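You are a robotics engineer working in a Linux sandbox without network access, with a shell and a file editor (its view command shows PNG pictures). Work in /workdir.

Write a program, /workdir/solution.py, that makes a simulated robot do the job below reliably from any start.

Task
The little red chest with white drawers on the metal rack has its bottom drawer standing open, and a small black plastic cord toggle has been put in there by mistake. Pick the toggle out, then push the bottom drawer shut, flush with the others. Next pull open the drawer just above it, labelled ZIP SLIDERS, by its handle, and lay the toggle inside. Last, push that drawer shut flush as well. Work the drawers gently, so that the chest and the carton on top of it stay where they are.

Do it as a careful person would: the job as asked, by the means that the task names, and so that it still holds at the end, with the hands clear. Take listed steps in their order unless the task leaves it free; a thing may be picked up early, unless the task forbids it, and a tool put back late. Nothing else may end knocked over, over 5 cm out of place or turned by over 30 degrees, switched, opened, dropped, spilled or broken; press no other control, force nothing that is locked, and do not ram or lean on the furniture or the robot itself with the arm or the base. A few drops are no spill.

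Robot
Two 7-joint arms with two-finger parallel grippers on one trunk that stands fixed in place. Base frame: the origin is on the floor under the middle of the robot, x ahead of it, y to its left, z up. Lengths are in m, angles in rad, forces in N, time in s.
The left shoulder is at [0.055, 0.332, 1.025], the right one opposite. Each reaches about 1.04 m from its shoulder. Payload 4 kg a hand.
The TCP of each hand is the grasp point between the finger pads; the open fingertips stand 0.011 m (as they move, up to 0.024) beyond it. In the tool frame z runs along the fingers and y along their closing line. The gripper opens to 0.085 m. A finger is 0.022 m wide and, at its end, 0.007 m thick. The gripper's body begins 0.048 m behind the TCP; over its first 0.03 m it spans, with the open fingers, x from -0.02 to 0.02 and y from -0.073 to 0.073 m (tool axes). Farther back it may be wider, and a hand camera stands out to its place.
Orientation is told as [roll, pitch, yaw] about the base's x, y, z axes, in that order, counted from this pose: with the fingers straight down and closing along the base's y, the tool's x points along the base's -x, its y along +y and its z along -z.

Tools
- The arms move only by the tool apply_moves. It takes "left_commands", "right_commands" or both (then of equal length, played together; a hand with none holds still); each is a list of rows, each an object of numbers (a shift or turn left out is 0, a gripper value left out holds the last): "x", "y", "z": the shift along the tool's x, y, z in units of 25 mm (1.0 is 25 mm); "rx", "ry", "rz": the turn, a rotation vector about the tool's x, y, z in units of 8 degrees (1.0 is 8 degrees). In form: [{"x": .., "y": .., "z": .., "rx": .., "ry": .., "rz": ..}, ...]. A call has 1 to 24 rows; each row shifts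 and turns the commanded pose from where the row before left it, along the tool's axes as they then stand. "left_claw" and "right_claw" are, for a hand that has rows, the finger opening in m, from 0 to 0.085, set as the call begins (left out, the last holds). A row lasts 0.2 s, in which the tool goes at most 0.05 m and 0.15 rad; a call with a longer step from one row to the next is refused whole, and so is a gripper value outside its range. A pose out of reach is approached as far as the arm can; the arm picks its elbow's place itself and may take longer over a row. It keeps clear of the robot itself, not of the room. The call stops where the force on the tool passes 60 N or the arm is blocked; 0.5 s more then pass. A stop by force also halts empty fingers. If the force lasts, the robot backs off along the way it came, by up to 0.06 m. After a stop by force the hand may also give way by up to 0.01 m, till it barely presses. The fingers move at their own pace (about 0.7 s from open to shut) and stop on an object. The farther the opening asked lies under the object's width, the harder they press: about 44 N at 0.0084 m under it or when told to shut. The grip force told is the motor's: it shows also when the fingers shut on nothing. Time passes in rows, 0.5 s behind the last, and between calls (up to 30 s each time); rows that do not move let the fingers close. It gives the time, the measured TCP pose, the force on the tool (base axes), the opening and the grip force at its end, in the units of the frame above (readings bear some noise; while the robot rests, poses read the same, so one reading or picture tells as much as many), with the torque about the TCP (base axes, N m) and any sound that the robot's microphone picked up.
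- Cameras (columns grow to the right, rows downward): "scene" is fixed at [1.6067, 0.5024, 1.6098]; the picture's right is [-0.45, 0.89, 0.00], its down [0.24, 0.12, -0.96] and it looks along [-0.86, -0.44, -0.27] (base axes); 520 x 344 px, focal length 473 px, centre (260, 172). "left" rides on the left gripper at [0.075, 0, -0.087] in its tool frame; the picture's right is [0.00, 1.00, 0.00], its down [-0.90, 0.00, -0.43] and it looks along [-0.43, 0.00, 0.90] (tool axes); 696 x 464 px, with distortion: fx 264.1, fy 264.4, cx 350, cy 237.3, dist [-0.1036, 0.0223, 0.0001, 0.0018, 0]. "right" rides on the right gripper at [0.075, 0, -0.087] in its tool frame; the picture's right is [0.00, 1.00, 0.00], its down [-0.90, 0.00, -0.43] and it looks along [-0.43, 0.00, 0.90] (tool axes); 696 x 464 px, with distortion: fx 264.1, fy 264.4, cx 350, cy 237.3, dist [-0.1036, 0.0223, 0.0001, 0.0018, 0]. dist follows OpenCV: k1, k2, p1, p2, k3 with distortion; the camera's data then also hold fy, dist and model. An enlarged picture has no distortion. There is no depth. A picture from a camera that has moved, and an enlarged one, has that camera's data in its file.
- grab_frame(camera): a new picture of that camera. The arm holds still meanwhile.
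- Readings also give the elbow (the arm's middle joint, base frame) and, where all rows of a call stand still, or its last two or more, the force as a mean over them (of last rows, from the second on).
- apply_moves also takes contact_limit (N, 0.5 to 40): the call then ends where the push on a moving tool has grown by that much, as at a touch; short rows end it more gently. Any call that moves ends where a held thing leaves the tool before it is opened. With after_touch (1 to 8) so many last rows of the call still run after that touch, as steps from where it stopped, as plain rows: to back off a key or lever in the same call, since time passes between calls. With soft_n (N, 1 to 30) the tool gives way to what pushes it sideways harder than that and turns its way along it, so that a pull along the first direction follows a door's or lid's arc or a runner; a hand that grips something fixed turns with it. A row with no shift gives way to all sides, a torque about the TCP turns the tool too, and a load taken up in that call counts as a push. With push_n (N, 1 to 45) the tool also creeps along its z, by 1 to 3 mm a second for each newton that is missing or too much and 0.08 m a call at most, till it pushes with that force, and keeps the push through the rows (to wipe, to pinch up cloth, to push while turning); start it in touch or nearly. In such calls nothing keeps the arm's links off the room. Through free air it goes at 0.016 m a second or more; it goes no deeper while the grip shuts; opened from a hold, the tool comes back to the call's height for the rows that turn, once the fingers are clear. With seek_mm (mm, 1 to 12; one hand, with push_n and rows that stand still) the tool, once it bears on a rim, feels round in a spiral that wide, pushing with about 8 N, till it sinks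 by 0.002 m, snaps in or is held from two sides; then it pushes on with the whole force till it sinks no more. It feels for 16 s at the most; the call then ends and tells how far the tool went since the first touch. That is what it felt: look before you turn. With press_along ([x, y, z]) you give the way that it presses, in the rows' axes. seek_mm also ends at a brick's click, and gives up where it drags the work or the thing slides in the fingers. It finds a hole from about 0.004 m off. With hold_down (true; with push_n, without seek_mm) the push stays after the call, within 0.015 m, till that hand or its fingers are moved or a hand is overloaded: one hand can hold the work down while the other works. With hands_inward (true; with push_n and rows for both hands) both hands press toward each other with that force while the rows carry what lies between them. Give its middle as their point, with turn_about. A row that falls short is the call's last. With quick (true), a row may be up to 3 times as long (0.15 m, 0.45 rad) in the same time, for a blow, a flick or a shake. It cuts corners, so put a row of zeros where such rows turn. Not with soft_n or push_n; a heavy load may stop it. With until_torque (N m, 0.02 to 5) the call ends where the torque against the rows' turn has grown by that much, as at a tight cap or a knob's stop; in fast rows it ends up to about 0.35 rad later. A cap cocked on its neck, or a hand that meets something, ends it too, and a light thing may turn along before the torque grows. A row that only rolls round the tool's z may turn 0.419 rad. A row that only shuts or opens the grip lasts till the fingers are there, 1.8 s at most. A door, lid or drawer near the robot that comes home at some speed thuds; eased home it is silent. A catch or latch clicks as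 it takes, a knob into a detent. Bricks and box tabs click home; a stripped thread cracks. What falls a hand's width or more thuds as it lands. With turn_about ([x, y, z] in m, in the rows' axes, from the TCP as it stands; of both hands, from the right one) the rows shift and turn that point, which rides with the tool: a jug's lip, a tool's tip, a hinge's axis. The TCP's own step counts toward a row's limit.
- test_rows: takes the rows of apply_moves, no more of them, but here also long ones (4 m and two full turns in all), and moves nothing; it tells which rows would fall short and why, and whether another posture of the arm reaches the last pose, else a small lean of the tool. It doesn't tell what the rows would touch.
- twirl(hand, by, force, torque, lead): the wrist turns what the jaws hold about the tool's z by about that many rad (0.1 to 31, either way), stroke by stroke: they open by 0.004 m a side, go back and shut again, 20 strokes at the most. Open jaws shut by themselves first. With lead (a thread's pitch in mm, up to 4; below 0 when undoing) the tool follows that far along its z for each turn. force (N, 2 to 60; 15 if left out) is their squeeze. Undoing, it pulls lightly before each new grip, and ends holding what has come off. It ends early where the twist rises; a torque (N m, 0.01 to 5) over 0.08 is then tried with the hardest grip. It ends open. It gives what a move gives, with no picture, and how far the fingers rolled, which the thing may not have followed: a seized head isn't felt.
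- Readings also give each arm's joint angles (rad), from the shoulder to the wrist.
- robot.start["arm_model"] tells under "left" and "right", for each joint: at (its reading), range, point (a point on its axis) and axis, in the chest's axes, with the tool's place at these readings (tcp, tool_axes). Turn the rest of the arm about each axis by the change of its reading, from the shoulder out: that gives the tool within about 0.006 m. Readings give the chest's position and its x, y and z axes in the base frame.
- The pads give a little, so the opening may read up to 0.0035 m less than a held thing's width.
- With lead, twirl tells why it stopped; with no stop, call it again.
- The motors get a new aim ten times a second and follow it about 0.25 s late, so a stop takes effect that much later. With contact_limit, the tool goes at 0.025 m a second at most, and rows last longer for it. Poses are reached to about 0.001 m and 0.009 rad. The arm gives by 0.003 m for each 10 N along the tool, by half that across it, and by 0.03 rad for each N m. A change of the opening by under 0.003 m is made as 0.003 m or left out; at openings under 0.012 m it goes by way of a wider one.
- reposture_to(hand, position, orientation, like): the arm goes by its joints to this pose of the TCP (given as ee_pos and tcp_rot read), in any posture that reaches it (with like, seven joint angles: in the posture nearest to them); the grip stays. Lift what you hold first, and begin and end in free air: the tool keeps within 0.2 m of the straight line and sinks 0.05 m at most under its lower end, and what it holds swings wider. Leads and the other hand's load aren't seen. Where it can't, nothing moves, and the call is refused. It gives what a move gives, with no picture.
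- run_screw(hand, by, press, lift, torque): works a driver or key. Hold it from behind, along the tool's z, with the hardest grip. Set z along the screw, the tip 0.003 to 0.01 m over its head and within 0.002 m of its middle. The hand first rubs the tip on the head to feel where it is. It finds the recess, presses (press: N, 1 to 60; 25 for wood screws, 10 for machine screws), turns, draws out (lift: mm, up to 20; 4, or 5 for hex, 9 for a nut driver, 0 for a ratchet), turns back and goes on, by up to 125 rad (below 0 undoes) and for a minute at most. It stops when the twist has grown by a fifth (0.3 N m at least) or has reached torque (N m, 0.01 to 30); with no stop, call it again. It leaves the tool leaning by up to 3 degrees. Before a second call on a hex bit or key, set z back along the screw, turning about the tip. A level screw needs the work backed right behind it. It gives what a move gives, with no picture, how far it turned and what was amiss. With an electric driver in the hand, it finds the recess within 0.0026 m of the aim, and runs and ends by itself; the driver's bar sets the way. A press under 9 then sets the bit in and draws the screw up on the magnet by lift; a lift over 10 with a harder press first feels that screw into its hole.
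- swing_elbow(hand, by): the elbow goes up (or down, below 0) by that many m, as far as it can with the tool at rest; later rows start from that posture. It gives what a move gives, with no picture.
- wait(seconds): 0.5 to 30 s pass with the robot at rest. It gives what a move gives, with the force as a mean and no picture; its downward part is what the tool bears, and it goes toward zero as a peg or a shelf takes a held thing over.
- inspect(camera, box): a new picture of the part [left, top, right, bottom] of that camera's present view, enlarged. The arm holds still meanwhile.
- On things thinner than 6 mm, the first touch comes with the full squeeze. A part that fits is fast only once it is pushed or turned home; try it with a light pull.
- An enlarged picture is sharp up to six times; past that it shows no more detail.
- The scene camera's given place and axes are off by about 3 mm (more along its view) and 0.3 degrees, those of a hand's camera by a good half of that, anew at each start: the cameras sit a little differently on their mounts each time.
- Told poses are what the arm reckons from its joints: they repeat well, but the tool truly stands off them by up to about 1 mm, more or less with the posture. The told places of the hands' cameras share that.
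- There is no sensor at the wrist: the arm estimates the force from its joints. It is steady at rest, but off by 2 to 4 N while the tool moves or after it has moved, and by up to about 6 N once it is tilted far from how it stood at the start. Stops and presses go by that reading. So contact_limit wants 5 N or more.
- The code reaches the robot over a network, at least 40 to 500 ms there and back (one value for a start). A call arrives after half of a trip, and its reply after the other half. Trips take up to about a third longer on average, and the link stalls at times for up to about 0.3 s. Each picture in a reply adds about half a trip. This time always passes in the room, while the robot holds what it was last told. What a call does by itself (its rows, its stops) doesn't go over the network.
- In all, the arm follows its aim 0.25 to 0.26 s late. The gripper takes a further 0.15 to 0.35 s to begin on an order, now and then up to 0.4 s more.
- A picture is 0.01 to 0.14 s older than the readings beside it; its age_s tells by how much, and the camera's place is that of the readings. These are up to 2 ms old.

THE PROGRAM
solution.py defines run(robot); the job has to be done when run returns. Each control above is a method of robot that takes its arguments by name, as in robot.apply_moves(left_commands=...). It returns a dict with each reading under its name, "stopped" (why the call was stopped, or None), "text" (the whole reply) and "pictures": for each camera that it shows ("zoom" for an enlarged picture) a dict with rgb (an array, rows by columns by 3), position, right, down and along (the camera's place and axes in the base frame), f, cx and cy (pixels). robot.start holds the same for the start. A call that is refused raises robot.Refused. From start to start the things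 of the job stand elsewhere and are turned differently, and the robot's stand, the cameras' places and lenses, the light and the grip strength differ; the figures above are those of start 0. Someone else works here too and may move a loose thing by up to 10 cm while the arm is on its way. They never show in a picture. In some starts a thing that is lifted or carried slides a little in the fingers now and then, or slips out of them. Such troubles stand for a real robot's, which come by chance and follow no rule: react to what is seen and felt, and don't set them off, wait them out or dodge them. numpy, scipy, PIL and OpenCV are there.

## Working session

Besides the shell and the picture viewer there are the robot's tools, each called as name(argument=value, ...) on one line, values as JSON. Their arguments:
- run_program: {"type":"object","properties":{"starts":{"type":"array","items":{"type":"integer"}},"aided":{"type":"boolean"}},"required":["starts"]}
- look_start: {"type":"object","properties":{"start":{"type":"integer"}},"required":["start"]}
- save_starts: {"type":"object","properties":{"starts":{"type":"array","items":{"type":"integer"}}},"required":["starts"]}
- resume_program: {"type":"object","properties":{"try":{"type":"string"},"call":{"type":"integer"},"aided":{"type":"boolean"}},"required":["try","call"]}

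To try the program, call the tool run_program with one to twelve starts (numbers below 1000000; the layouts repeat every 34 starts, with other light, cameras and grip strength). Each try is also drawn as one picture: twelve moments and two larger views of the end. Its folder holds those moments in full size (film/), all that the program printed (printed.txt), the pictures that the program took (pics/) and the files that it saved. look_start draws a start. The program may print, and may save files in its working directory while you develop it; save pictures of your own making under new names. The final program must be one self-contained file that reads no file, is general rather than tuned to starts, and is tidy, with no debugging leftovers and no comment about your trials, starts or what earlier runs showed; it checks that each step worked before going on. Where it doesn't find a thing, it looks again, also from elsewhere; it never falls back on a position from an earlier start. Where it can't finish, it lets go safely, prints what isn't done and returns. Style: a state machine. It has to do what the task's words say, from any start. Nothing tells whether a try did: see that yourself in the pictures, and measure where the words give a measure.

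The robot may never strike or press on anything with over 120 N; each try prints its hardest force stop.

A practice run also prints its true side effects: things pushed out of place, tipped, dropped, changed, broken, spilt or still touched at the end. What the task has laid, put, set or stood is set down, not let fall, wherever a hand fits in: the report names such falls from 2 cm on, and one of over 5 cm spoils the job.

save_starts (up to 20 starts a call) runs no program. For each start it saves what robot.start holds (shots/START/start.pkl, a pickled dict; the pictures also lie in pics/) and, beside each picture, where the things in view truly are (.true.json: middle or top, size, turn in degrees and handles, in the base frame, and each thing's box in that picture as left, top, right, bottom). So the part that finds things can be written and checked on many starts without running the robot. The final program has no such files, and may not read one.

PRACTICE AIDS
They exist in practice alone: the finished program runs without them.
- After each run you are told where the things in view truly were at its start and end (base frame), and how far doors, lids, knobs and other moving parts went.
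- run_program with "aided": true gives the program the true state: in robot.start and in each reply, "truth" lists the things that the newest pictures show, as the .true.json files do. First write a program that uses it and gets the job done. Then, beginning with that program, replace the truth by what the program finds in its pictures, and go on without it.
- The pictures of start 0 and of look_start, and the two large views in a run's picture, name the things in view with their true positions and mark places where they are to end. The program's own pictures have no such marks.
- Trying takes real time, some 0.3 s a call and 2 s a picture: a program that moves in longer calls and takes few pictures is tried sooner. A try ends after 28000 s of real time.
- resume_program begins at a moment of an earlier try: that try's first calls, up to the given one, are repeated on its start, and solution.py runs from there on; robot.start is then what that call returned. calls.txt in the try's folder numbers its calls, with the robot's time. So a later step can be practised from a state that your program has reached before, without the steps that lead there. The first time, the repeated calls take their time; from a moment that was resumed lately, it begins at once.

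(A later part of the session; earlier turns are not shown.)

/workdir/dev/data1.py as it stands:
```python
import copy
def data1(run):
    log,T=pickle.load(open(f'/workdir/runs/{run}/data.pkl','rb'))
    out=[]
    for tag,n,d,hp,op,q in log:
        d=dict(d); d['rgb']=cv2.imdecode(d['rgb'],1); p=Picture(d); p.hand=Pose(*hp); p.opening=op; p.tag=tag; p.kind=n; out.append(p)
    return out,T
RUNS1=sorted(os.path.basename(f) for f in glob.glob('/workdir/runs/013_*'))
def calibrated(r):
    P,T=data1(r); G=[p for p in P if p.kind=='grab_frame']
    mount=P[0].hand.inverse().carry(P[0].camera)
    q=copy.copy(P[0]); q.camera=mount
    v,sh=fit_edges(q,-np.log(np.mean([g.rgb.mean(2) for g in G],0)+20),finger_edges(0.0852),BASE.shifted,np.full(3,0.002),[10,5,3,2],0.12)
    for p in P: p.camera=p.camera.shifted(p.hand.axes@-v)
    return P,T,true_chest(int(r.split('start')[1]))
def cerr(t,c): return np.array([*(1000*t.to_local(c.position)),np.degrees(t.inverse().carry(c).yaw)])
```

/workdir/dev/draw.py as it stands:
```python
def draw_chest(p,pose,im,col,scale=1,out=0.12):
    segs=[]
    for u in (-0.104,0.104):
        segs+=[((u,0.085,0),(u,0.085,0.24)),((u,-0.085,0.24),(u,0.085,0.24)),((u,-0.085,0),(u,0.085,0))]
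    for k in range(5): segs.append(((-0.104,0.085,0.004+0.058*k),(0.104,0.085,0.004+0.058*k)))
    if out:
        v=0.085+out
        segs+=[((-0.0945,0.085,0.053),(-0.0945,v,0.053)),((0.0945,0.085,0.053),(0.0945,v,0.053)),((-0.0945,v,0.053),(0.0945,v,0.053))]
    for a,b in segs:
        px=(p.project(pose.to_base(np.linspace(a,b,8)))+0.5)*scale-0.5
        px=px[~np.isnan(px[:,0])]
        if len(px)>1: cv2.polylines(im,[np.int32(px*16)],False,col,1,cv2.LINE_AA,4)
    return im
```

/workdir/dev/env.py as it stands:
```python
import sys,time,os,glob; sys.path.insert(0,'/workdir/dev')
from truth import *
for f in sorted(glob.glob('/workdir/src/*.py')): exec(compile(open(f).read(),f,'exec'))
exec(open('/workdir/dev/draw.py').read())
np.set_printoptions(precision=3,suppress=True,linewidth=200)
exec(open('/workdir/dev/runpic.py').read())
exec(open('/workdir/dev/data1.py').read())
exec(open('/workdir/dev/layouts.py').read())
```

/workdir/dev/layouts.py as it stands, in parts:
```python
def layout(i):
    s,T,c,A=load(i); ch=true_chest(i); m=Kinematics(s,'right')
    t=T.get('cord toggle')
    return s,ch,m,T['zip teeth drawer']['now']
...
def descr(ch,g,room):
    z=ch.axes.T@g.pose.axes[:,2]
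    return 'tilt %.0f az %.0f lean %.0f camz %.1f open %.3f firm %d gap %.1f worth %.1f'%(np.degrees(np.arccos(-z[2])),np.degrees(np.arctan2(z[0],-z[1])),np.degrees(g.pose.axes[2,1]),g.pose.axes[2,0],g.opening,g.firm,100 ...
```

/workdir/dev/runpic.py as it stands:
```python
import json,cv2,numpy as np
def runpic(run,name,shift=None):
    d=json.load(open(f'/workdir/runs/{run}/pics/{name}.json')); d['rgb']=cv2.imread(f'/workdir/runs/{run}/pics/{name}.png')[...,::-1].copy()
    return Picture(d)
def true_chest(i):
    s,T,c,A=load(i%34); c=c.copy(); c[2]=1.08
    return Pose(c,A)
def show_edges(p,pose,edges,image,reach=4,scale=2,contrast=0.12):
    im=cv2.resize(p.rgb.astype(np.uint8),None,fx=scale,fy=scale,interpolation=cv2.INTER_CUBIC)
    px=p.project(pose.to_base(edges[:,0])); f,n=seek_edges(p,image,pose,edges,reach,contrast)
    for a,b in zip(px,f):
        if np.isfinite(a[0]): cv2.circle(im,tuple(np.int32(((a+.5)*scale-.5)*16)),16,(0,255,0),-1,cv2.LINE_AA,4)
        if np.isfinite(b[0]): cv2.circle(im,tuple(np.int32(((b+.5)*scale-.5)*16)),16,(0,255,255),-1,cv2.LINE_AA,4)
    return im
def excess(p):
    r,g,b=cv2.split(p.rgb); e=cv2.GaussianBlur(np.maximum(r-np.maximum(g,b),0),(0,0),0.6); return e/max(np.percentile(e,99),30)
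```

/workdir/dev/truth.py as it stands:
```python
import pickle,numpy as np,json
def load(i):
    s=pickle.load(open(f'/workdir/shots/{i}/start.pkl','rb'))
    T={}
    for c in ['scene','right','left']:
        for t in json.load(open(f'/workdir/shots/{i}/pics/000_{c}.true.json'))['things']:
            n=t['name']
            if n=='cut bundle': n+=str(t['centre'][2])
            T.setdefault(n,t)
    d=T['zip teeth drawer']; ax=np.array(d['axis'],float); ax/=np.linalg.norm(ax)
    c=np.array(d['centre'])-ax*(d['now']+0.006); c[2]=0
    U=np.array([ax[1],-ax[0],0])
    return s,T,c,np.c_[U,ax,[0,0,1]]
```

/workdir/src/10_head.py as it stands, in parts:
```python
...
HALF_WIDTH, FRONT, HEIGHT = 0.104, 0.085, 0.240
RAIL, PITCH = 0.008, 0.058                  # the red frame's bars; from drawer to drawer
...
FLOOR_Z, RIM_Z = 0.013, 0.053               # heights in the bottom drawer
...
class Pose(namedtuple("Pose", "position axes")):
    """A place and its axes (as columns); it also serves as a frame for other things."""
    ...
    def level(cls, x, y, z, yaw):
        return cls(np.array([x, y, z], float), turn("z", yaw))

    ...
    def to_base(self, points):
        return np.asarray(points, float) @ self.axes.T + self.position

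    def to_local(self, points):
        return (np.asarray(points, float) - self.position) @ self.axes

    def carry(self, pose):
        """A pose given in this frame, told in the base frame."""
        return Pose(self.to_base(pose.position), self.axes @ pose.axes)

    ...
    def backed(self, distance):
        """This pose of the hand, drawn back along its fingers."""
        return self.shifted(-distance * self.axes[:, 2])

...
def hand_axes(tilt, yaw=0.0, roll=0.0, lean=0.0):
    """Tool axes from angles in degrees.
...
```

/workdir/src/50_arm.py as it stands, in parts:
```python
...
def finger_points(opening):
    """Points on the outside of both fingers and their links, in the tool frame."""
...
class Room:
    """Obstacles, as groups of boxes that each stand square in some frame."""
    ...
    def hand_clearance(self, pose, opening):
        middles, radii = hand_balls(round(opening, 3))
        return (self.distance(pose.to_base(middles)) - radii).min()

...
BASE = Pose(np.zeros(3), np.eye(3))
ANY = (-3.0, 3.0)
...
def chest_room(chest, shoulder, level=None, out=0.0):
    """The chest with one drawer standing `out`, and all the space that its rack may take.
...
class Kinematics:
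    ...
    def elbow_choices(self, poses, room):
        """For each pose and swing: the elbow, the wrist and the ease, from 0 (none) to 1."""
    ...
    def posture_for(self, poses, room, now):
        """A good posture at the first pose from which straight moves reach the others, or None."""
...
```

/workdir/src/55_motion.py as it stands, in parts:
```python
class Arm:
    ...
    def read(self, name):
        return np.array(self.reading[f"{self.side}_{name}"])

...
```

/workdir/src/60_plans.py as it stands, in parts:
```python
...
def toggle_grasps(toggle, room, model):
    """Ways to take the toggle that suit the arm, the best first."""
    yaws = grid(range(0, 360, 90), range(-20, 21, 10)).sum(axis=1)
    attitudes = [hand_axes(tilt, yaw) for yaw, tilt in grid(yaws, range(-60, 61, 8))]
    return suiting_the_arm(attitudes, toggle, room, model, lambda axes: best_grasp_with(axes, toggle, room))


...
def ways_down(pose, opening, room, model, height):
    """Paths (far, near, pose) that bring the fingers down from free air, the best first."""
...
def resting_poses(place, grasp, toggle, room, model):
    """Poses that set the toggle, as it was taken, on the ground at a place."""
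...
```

```bash
cd /workdir; python - <<'E'
L=open('runs/023_start28/log.txt').read().split('pose')[1:]
for b in L:
    l=b.strip().split('\n'); print('pose',l[0]); 
    for x in l[1:][-3:]: print(x[:170])
E
```

```text
pose [ 0.74 -0.33  1.14] [ 0.5  -0.8  -0.34]
  swing   53 like [ 0.94  0.93  1.16  1.18 -2.78 -0.96  0.17] got [ 0.92  0.89  1.07  1.18 -2.68 -0.98  0.12] off 0.10 dt 1.0 elbow [ 0.27 -0.06  1.27] err 1.4
  swing   60 like [ 0.97  0.98  1.29  1.18 -2.93 -0.93  0.27] got [ 0.95  0.94  1.19  1.18 -2.81 -0.95  0.2 ] off 0.12 dt 1.3 elbow [ 0.27 -0.04  1.25] err 1.2
  swing   68 like [ 0.98  1.01  1.34  1.18 -3.   -0.93  0.32] got [ 0.96  0.96  1.25  1.18 -2.88 -0.94  0.24] off 0.12 dt 1.2 elbow [ 0.27 -0.04  1.24] err 0.8
pose [ 0.62 -0.22  1.13] [ 0.53 -0.83 -0.15]
  swing   82 like [ 1.39  1.25  1.64  1.44  0.06  0.97 -1.34] got [ 1.4   1.24  1.63  1.44  0.07  0.96 -1.34] off 0.01 dt 1.3 elbow [0.14 0.06 1.15] err 2.0
  swing   90 like [ 1.39  1.32  1.74  1.44 -0.1   0.97 -1.22] got [ 1.39  1.24  1.63  1.44  0.07  0.96 -1.34] off 0.16 dt 0.8 elbow [0.15 0.07 1.12] err 1.3
  swing   98 like [ 1.37  1.39  1.85  1.44 -0.25  0.99 -1.1 ] got [ 1.4   1.23  1.61  1.44  0.09  0.96 -1.36] off 0.33 dt 0.8 elbow [0.15 0.07 1.09] err 1.0
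pose [ 0.66 -0.36  1.13] [ 0.1  -0.65 -0.75]
  swing  105 like [ 0.66  1.15  2.    0.75 -0.87  1.81 -0.93] got [ 0.67  1.13  1.95  0.76 -0.82  1.79 -0.94] off 0.04 dt 1.2 elbow [ 0.37 -0.11  1.19] err 0.7
  swing  112 like [ 0.64  1.18  2.11  0.75 -0.98  1.85 -0.9 ] got [ 0.65  1.16  2.03  0.75 -0.9   1.82 -0.92] off 0.08 dt 1.0 elbow [ 0.38 -0.11  1.18] err 0.9
  swing  120 like [ 0.61  1.22  2.23  0.75 -1.09  1.9  -0.88] got [ 0.63  1.19  2.14  0.75 -1.    1.87 -0.9 ] off 0.09 dt 1.1 elbow [ 0.39 -0.11  1.17] err 0.2
pose [ 0.51 -0.37  1.29] [ 0.33 -0.45 -0.83]
  swing   82 like [ 1.09  0.68  2.11  1.12 -0.57  1.68  2.88] got [ 1.13  0.63  2.04  1.12 -0.48  1.64  2.82] off 0.09 dt 1.1 elbow [ 0.2  -0.1   1.35] err 0.5
  swing   90 like [ 1.04  0.73  2.19  1.12 -0.67  1.73  2.94] got [ 1.09  0.68  2.11  1.12 -0.58  1.68  2.88] off 0.09 dt 1.1 elbow [ 0.22 -0.09  1.34] err 0.6
  swing   98 like [ 0.99  0.78  2.27  1.12 -0.76  1.79  3.  ] got [ 1.12  0.64  2.05  1.12 -0.51  1.65  2.83] off 0.26 dt 1.0 elbow [ 0.24 -0.09  1.32] err 0.2
pose [ 0.48 -0.34  1.19] [ 0.03 -0.86 -0.51]
  swing   98 like [ 1.22  1.13  2.04  1.37 -0.26  1.52 -0.93] got [ 1.23  1.11  2.01  1.38 -0.23  1.51 -0.96] off 0.03 dt 1.1 elbow [0.21 0.02 1.2 ] err 0.5
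  swing  105 like [ 1.18  1.19  2.14  1.37 -0.36  1.55 -0.84] got [ 1.23  1.09  1.99  1.38 -0.21  1.5  -0.98] off 0.15 dt 0.9 elbow [0.22 0.03 1.18] err 0.6
  swing  112 like [ 1.14  1.25  2.23  1.37 -0.45  1.59 -0.76] got [ 1.24  1.08  1.97  1.38 -0.19  1.5  -0.99] off 0.26 dt 0.9 elbow [0.24 0.03 1.15] err 0.4
pose [ 0.52 -0.31  1.21] [ 0.03 -0.93 -0.38]
  swing   82 like [1.18 1.04 1.73 1.15 0.04 1.59 0.36] got [1.18 1.01 1.68 1.15 0.09 1.59 0.32] off 0.06 dt 1.1 elbow [0.21 0.   1.23] err 0.5
  swing   90 like [ 1.17  1.1   1.84  1.15 -0.06  1.6   0.44] got [1.19 0.99 1.65 1.15 0.12 1.59 0.3 ] off 0.19 dt 1.0 elbow [0.22 0.01 1.21] err 0.7
  swing   98 like [ 1.15  1.16  1.95  1.15 -0.16  1.61  0.52] got [1.19 0.97 1.6  1.15 0.16 1.6  0.26] off 0.35 dt 0.9 elbow [0.23 0.02 1.19] err 0.4
pose [ 0.48 -0.3   1.25] [ 0.41 -0.43 -0.8 ]
  swing   98 like [ 1.33  0.84  2.31  1.38 -0.67  1.61  3.  ] got [ 1.46  0.71  2.16  1.38 -0.47  1.49  2.84] off 0.21 dt 1.0 elbow [ 0.15 -0.03  1.3 ] err 0.6
  swing  105 like [ 1.33  0.84  2.31  1.38 -0.67  1.61  3.  ] got [ 1.38  0.79  2.25  1.38 -0.59  1.56  2.94] off 0.08 dt 1.2 elbow [ 0.15 -0.03  1.3 ] err 0.3
  swing  112 like [ 1.33  0.84  2.31  1.38 -0.67  1.61  3.  ] got [ 1.43  0.74  2.2   1.38 -0.52  1.52  2.87] off 0.15 dt 1.1 elbow [ 0.15 -0.03  1.3 ] err 0.7
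pose [ 0.64 -0.27  1.1 ] [ 0.51 -0.45 -0.73]
  swing   82 like [ 1.17  1.01  1.85  1.46 -0.82  1.15  2.85] got [ 1.18  0.96  1.77  1.45 -0.72  1.09  2.8 ] off 0.09 dt 1.2 elbow [ 0.21 -0.    1.24] err 0.9
  swing   90 like [ 1.14  1.08  1.95  1.45 -0.93  1.23  2.92] got [ 1.16  1.03  1.87  1.46 -0.84  1.16  2.87] off 0.09 dt 1.1 elbow [0.23 0.   1.22] err 0.4
  swing   98 like [ 1.11  1.15  2.04  1.45 -1.03  1.31  2.97] got [ 1.14  1.1   1.96  1.46 -0.95  1.24  2.93] off 0.09 dt 1.2 elbow [0.24 0.01 1.19] err 0.7
pose [ 0.74 -0.23  1.12] [ 0.31 -0.95 -0.09]
  swing  105 like [ 0.8   1.43  1.87  0.45 -0.29  1.64  0.25] got [ 0.8   1.41  1.75  0.44 -0.18  1.63  0.22] off 0.11 dt 1.2 elbow [ 0.36 -0.04  1.08] err 0.1
  swing  112 like [ 0.79  1.45  1.99  0.44 -0.41  1.65  0.28] got [ 0.8   1.44  1.95  0.45 -0.37  1.65  0.27] off 0.05 dt 1.2 elbow [ 0.36 -0.04  1.07] err 0.7
  swing  120 like [ 0.78  1.48  2.12  0.44 -0.54  1.67  0.31] got [ 0.79  1.46  2.02  0.44 -0.44  1.66  0.29] off 0.11 dt 1.1 elbow [ 0.37 -0.04  1.06] err 0.6
pose [ 0.52 -0.28  1.13] [ 0.16 -0.95 -0.28]
  swing   60 like [ 1.33  0.98  1.34  1.45 -2.78 -1.36 -0.07] got [ 1.31  0.93  1.25  1.45 -2.71 -1.38 -0.13] off 0.08 dt 1.2 elbow [0.16 0.01 1.25] err 0.3
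  swing   68 like [ 1.34  1.05  1.46  1.45 -2.89 -1.33  0.03] got [ 1.31  0.94  1.28  1.45 -2.73 -1.37 -0.12] off 0.18 dt 1.4 elbow [0.15 0.03 1.23] err 0.8
  swing   75 like [ 1.35  1.12  1.57  1.45 -3.   -1.32  0.13] got [ 1.34  1.02  1.41  1.46 -2.85 -1.34 -0.01] off 0.16 dt 1.2 elbow [0.15 0.04 1.2 ] err 1.1
pose [ 0.54 -0.24  1.15] [ 0.51 -0.5  -0.7 ]
  swing  105 like [ 1.39  1.15  2.24  1.59 -0.86  1.39 -0.21] got [ 1.41  1.12  2.21  1.59 -0.82  1.35 -0.23] off 0.04 dt 1.1 elbow [0.15 0.05 1.19] err 0.6
  swing  112 like [ 1.33  1.21  2.33  1.59 -0.94  1.47 -0.14] got [ 1.37  1.17  2.28  1.59 -0.89  1.42 -0.18] off 0.05 dt 1.0 elbow [0.17 0.05 1.17] err 0.4
  swing  120 like [ 1.27  1.27  2.41  1.59 -1.02  1.56 -0.09] got [ 1.38  1.15  2.25  1.59 -0.87  1.39 -0.2 ] off 0.17 dt 1.0 elbow [0.19 0.05 1.15] err 0.2
pose [ 0.71 -0.27  1.2 ] [ 0.45 -0.42 -0.79]
  swing   90 like [ 0.77  0.94  1.81  0.74 -0.9   1.6  -0.49] got [ 0.76  0.94  1.81  0.73 -0.9   1.61 -0.49] off 0.01 dt 1.4 elbow [ 0.32 -0.1   1.27] err 0.2
  swing   98 like [ 0.76  0.98  1.93  0.74 -1.01  1.65 -0.46] got [ 0.76  0.94  1.83  0.73 -0.91  1.62 -0.49] off 0.10 dt 0.9 elbow [ 0.33 -0.1   1.26] err 0.9
  swing  105 like [ 0.74  1.01  2.05  0.74 -1.13  1.7  -0.44] got [ 0.75  0.98  1.94  0.73 -1.02  1.66 -0.46] off 0.11 dt 1.1 elbow [ 0.34 -0.1   1.24] err 0.8
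pose [ 0.46 -0.27  1.27] [ 0.06 -0.96 -0.29]
  swing   75 like [1.36 0.93 1.67 1.18 0.3  1.65 1.86] got [1.36 0.89 1.6  1.18 0.35 1.67 1.82] off 0.07 dt 1.1 elbow [0.14 0.   1.27] err 0.4
  swing   82 like [1.36 0.99 1.78 1.18 0.2  1.63 1.94] got [1.36 0.86 1.55 1.18 0.4  1.68 1.78] off 0.23 dt 0.9 elbow [0.15 0.01 1.25] err 0.5
  swing   90 like [1.34 1.05 1.89 1.18 0.11 1.62 2.03] got [1.36 0.83 1.48 1.18 0.45 1.7  1.74] off 0.40 dt 1.0 elbow [0.16 0.03 1.23] err 0.5
pose [ 0.44 -0.33  1.16] [-0.42 -0.91 -0.02]
  swing   75 like [ 1.06  1.21  1.48  1.27  0.35  1.81 -1.55] got [ 1.06  1.2   1.46  1.27  0.36  1.81 -1.56] off 0.01 dt 1.0 elbow [0.26 0.01 1.17] err 0.7
  swing   82 like [ 1.06  1.28  1.59  1.27  0.27  1.79 -1.47] got [ 1.06  1.2   1.46  1.27  0.36  1.81 -1.56] off 0.13 dt 0.9 elbow [0.27 0.02 1.14] err 0.4
  swing   90 like [ 1.06  1.34  1.71  1.27  0.19  1.77 -1.38] got [ 1.06  1.2   1.46  1.27  0.36  1.81 -1.56] off 0.24 dt 0.8 elbow [0.27 0.02 1.11] err 0.6
pose [ 0.48 -0.25  1.27] [ 0.01 -0.97 -0.23]
  swing   75 like [1.27 0.97 1.59 1.03 0.34 1.77 1.84] got [1.26 0.94 1.5  1.03 0.4  1.79 1.79] off 0.09 dt 1.2 elbow [0.18 0.   1.26] err 0.8
  swing   82 like [1.27 1.03 1.71 1.03 0.24 1.75 1.91] got [1.26 0.92 1.47 1.03 0.43 1.8  1.77] off 0.24 dt 1.0 elbow [0.18 0.01 1.24] err 0.7
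  swing   90 like [1.26 1.08 1.82 1.03 0.15 1.74 1.99] got [1.26 0.92 1.46 1.03 0.43 1.8  1.77] off 0.36 dt 1.1 elbow [0.19 0.02 1.22] err 1.0
pose [ 0.66 -0.32  1.21] [ 0.26 -0.78 -0.57]
  swing   98 like [ 0.86  1.08  1.91  0.82 -0.55  1.6   0.69] got [ 0.87  1.04  1.81  0.82 -0.45  1.57  0.65] off 0.10 dt 1.1 elbow [ 0.31 -0.06  1.22] err 0.9
  swing  105 like [ 0.84  1.12  2.02  0.82 -0.67  1.63  0.74] got [ 0.87  1.02  1.77  0.82 -0.41  1.56  0.63] off 0.25 dt 1.0 elbow [ 0.32 -0.06  1.2 ] err 0.5
  swing  112 like [ 0.82  1.16  2.14  0.82 -0.78  1.68  0.78] got [ 0.84  1.12  2.04  0.82 -0.68  1.64  0.75] off 0.10 dt 1.7 elbow [ 0.33 -0.06  1.19] err 0.4
```

```bash
cd /workdir; tail -32 runs/020_start8/log.txt | cut -c1-200; cat /tmp/t7b.py; cat dev/layouts.py
```

```text
    stop#59 ommanded pose now lies on the row's line, as far along as the tool got [-0.8, -1.5, 0.9]
  touch 5.5 table z 0.7500
find_toggle #62 t=123
  toggle #66 table [-0.4, 1.1] 0 err [-1.2, 0.5, -1.5] -0 tilt 0
shut_drawer #66 t=127
  chest share 0.97 err [-0.7, -1.0, 0.0] yaw -0.26
  out 118.8 expected 118.6 true 0.1201 
  drive 115.9 F [4.6 3.9 1.5]
  chest share 0.93 err [-0.3, -0.5, -0.4] yaw -0.26
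  out 3.4 expected 4.6 true 0.0054 
  drive 6.2 F [3.5 3.8 0. ]
  chest share 0.87 err [-0.4, -0.2, -0.0] yaw -0.26
  out 0.2 expected 0.0 true 0.0014 
open_drawer #89 t=160
  shut to 6.1
    short#97 [-0.8, -4.6, -0.6] 0.01 [-2.2  -1.44 -1.31  1.01 -0.15  1.17 -2.83]
  drive 118.0 F [ 3.6 -2.9  4.2]
    short#100 [0.4, 4.7, -3.0] 0.013 [-2.19 -1.44 -1.3   0.85 -0.16  1.33 -2.84]
  chest share 0.99 err [-0.9, -0.1, -0.2] yaw -0.26
  out 116.0 expected 118.5 true 0.1173 
find_toggle #105 t=191
  toggle #111 table [-1.1, 1.5] 180 err [-1.8, 0.8, -1.5] -0 tilt 0
reach_for_toggle #111 t=200
  plan tilt 28 az -0 xz 0.5 yz 0.0 open 0.036 gap 32.3 firm True eye [3.9, 0.8, -0.5]
take_toggle #115 t=211
    stop#117 ommanded pose now lies on the row's line, as far along as the tool got [-0.5, -0.4, 0.8]
  touch -1.5 table z 0.7555
  shut to 22.1
lay_toggle #121 t=223
    stop#124 ommanded pose now lies on the row's line, as far along as the tool got [-0.3, -1.0, 2.3]
  touch 0.6 table z 0.7555
    short#127 [-0.9, -1.9, 0.0] 0.006 [-1.98 -0.9  -2.44  1.16 -0.8   0.82  0.52]
exec(open('/workdir/dev/env.py').read())
cases=[(i,TOG[i]) for i in (1,8,21,28,31)]+[(i,(u,86,a)) for i,u in ((28,0),(21,-12),(2,12),(8,0),(5,0)) for a in (0,30,60,90,135)]+[(2,(-78,86,0)),(8,(78,86,0)),(8,(84,90,90)),(2,(84,90,90)),(2,(-84,90,90))]
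for i,(u,v,a) in cases[int(sys.argv[1])::2]:
    s,ch,m,out=layout(i); t0=time.time()
    room=chest_room(ch,m.shoulder,0,out); tg=togpose(ch,u,v,a); line='%2d %s'%(i,(u,v,a))
    def ok(L):
        for k,g in enumerate(L[:25]):
            for path in ways_down(g.pose,g.opening,room,m,0.05)[:3]:
                if m.posture_for(path,room,m.rest) is not None: return k,g
        return len(L),None
    for k in range(5):
        n,g=ok([g for g in toggle_grasps(tg,room,m) if g.firm])
        if g: line+=' | %d pinch %.1f'%(n,1000*room.hand_clearance(g.pose,g.opening)); break
        n,d=ok(toggle_drags(tg,ch.to_base((0,0.145,0.019)),room,m))
        if not d: line+=' | NO DRAG %d'%n; break
        z=ch.axes.T@d.pose.axes[:,2]
        line+=' | %d drag t%.0f az%.0f xz%.1f gap %.1f %s'%(n,np.degrees(np.arccos(-z[2])),np.degrees(np.arctan2(z[0],-z[1])),d.pose.axes[2,0],1000*room.hand_clearance(d.pose,0),(1000*d.stroke@ch.axes).round()[:2])
        tg=tg.shifted(d.stroke)
    print(line,'%.0fs'%(time.time()-t0),flush=True)
def layout(i):
    s,T,c,A=load(i); ch=true_chest(i); m=Kinematics(s,'right')
    t=T.get('cord toggle')
    return s,ch,m,T['zip teeth drawer']['now']
TOG={0:(-31,143,136),1:(19,87,45),2:(35,101,62),3:(-51,174,100),4:(-28,164,85),5:(76,185,144),6:(-43,172,87),7:(68,155,133),8:(-59,97,175),9:(-28,138,168),10:(-38,173,159),11:(70,160,56),12:(-56,129,73),13:(-48,181,70),14:(-16,130,107),15:(76,138,152),16:(-29,187,1),17:(-50,152,68),18:(-68,147,124),19:(74,195,179),20:(36,136,38),21:(-7,92,24),22:(70,166,10),23:(-68,125,173),24:(33,139,37),25:(-67,187,28),26:(-51,190,127),27:(-71,153,37),28:(0,88,27),29:(82,157,87),30:(47,98,123),31:(-72,91,106),32:(-38,96,38),33:(-35,148,44)}
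def togpose(ch,u,v,a): return ch.carry(Pose.level(u/1000,v/1000,FLOOR_Z+TOGGLE_RADIUS,np.radians(a)))
def descr(ch,g,room):
    z=ch.axes.T@g.pose.axes[:,2]
    return 'tilt %.0f az %.0f lean %.0f camz %.1f open %.3f firm %d gap %.1f worth %.1f'%(np.degrees(np.arccos(-z[2])),np.degrees(np.arctan2(z[0],-z[1])),np.degrees(g.pose.axes[2,1]),g.pose.axes[2,0],g.opening,g.firm,1000*room.hand_clearance(g.pose,g.opening),g.worth)
```

```bash
cd /workdir; cat > /tmp/t8.py <<'E'
exec(open('/workdir/dev/env.py').read())
s,ch,m,out=layout(8); out=0.116
print(m.shoulder, ch.to_local(m.shoulder))
room=chest_room(ch,m.shoulder,1,out)
tg=Pose.level(0.5,-0.1,0.762,0.3)
troom=Room((BASE,[(ANY,ANY,(-1,0.72))]))
G=toggle_grasps(tg,troom,m)
for g in G[:4]:
    print(descr(BASE,g,troom))
    place=ch.to_base((0,FRONT+out/2,PITCH+FLOOR_Z))
    P=resting_poses(place,g,tg,room,m); print(len(P))
    for p in P[:8]:
        W=ways_down(p,g.opening,room,m,0.05)
        print('   ',descr(ch,g._replace(pose=p),room),len(W),[m.posture_for(w,room,m.rest) is not None for w in W[:2]])
E
python /tmp/t8.py
```

```text
[ 0.06  -0.33   1.025] [-0.649  0.2   -0.055]
tilt 4 az -163 lean 0 camz -0.1 open 0.036 firm 1 gap 38.4 worth 6.8
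0
tilt 4 az 17 lean 0 camz 0.1 open 0.036 firm 1 gap 38.4 worth 6.8
0
tilt 4 az 17 lean 0 camz -0.1 open 0.036 firm 1 gap 38.4 worth 6.8
0
tilt 4 az -163 lean 0 camz 0.1 open 0.036 firm 1 gap 38.4 worth 6.8
0
```

```bash
cd /workdir; cat > /tmp/t8.py <<'E'
exec(open('/workdir/dev/env.py').read())
for i in (8,28):
  s,ch,m,out=layout(i); out=0.116
  room=chest_room(ch,m.shoulder,1,out)
  for u,v in ((0,FRONT+out/2),(-0.03,FRONT+out/2),(-0.03,FRONT+out*0.65)):
    print(i,u,v)
    for tilt in (0,20,30,40,50,60):
      row=[]
      for yaw in range(-30,121,15):
        best=(-1,0)
        for roll in (0,180):
          ax=hand_axes(tilt,yaw,roll); p=ch.carry(Pose(np.array([u,v,PITCH+FLOOR_Z+0.0013])-[0,0,(finger_points(0.036)@ax[2]).min()],ax))
          gap=room.hand_clearance(p,0.036); e=m.elbow_choices([p,p.backed(0.05)],room)[2].min(axis=0).max()
          best=max(best,(gap,e))
        row.append('%3.0f/%.1f'%(1000*best[0],best[1]))
      print('  ',tilt,' '.join(row))
E
python /tmp/t8.py
```

```text
8 0 0.14300000000000002
   0  -8/0.0  -8/0.0  -8/0.0  -8/0.0  -8/0.0  -4/0.0  -5/0.0  -8/0.0  -7/0.0  -8/0.0  -5/0.0
   20   9/0.0  10/0.0  13/0.0  10/0.0   9/0.0   8/0.0   5/0.0  -2/0.1  -7/0.0 -14/0.0 -25/0.0
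   30   9/0.0  17/0.0  25/0.0  17/0.0   9/0.0   4/0.6   2/0.8   1/0.2  -7/0.0 -31/0.0 -43/0.0
   40   4/0.0  10/0.0  16/0.0  10/0.0   4/0.7   1/1.0  -1/1.0   0/0.4  -7/0.0 -39/0.0 -68/0.0
   50  -1/0.0   2/0.0   6/0.0   2/0.0  -1/1.0  -0/1.0  -4/1.0  -1/0.5  -7/0.0 -47/0.0 -89/0.0
   60  -1/0.0  -0/0.0  -0/0.0  -0/0.6  -1/1.0  -1/1.0  -8/1.0  -2/0.6 -11/0.0 -53/0.0 -101/0.0
8 -0.03 0.14300000000000002
   0  -3/0.0   1/0.0  -5/0.0  -8/0.0  -8/0.0  -8/0.0  -6/0.0  -8/0.0  -7/0.0  -8/0.0  -5/0.0
   20   9/0.0  11/0.0  13/0.0  10/0.0  10/0.0   8/0.0   5/0.4  -2/0.0  -7/0.0 -21/0.0 -37/0.0
   30   9/0.0  17/0.0  12/0.0   8/0.0   7/0.4   4/1.0   2/0.8   1/0.2  -7/0.0 -31/0.0 -58/0.0
   40   4/0.0  10/0.0  10/0.0   4/0.0   2/1.0   1/1.0  -1/1.0  -0/0.4  -7/0.0 -39/0.0 -75/0.0
   50  -1/0.0   2/0.0   6/0.0  -0/0.6  -1/1.0  -0/1.0  -1/1.0  -3/0.5 -11/0.0 -47/0.0 -89/0.0
   60  -1/0.0  -0/0.0  -0/0.0  -1/1.0  -1/1.0  -1/1.0  -0/1.0  -2/0.6 -11/0.0 -53/0.0 -101/0.0
8 -0.03 0.16040000000000001
   0   6/0.0   8/0.0  -2/0.0  -1/0.0  -2/0.0   2/0.0   0/0.0   0/0.0   1/0.0   0/0.0  -1/0.0
   20   0/0.0   6/0.0  14/0.0   6/0.0   0/0.0  -1/0.0  -0/0.4  -1/0.4  -1/0.0  -4/0.0 -22/0.0
   30  -1/0.0   3/0.0  11/0.0   3/0.0  -1/0.3  -1/1.0  -0/1.0  -1/0.6  -1/0.0 -13/0.0 -41/0.0
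   40  -1/0.0  -1/0.0   4/0.0  -1/0.0  -1/1.0  -1/1.0  -1/1.0  -1/0.7  -1/0.0 -22/0.0 -58/0.0
   50  -1/0.0  -1/0.0  -1/0.0  -1/0.5  -1/1.0  -1/1.0  -1/1.0  -0/0.9  -1/0.0 -29/0.0 -72/0.0
   60  -1/0.0  -1/0.0  -1/0.0  -1/1.0  -1/1.0  -1/1.0  -1/1.0  -1/1.0  -1/0.0 -35/0.0 -83/0.0
28 0 0.14300000000000002
   0  -8/0.0  -8/0.0  -8/0.0  -8/0.0  -8/0.0  -4/0.0  -5/0.0  -8/0.0  -7/0.0  -8/0.0  -5/0.0
   20   9/0.0  10/0.0  13/0.0  10/0.2   9/0.0   8/0.0   5/0.0  -2/0.0  -7/0.0 -14/0.0 -25/0.0
   30   9/0.0  17/0.0  25/0.3  17/1.0   9/0.9   4/0.4   2/0.0  -5/0.0  -9/0.0 -31/0.0 -43/0.0
   40   4/0.0  10/0.0  16/0.8  10/1.0   4/1.0   1/0.4  -1/0.0 -37/0.0 -42/0.0 -39/0.0 -68/0.0
   50  -1/0.0   2/0.0   6/1.0   2/1.0  -1/1.0  -0/0.6  -4/0.0 -41/0.0 -70/0.0 -64/0.0 -89/0.0
   60  -1/0.0  -0/0.3  -0/1.0  -0/1.0  -1/1.0  -1/0.8  -8/0.0 -38/0.0 -81/0.0 -86/0.0 -101/0.0
28 -0.03 0.14300000000000002
   0  -3/0.0   1/0.0  -5/0.0  -8/0.0  -8/0.0  -8/0.0  -6/0.0  -8/0.0  -7/0.0  -8/0.0  -5/0.0
   20   9/0.0  11/0.0  13/0.1  10/0.2  10/0.0   5/0.0  -2/0.0  -2/0.0  -7/0.0 -21/0.0 -37/0.0
   30   9/0.0  17/0.0  12/0.6   8/1.0   7/0.5   4/0.0 -15/0.0 -35/0.0 -39/0.0 -35/0.0 -58/0.0
   40   4/0.0  10/0.0  10/1.0   4/1.0   2/0.8   1/0.1 -16/0.0 -48/0.0 -72/0.0 -67/0.0 -75/0.0
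   50  -1/0.0   2/0.3   6/1.0  -0/1.0  -1/1.0  -0/0.5 -11/0.0 -43/0.0 -81/0.0 -94/0.0 -89/0.0
   60  -1/0.0  -0/0.7  -0/1.0  -1/1.0  -1/1.0  -1/0.8 -13/0.0 -41/0.0 -81/0.0 -116/0.0 -101/0.0
28 -0.03 0.16040000000000001
   0   6/0.0   8/0.0  -2/0.0  -1/0.0  -2/0.0   2/0.0   0/0.0   0/0.0   1/0.0   0/0.0  -1/0.0
   20   0/0.0   6/0.0  14/0.1   6/0.5   0/0.3  -1/0.0  -0/0.0  -1/0.0  -3/0.0  -4/0.0 -22/0.0
   30  -1/0.0   3/0.0  11/0.5   3/1.0  -1/0.8  -1/0.2  -1/0.0 -30/0.0 -39/0.0 -35/0.0 -41/0.0
   40  -1/0.0  -1/0.0   4/1.0  -1/1.0  -1/1.0  -1/0.5  -1/0.0 -32/0.0 -64/0.0 -67/0.0 -58/0.0
   50  -1/0.0  -1/0.2  -1/1.0  -1/1.0  -1/1.0  -1/0.9  -1/0.1 -27/0.0 -64/0.0 -94/0.0 -77/0.0
   60  -1/0.0  -1/0.5  -1/1.0  -1/1.0  -1/1.0  -1/1.0  -1/0.4 -26/0.0 -64/0.0 -115/0.0 -97/0.0
```

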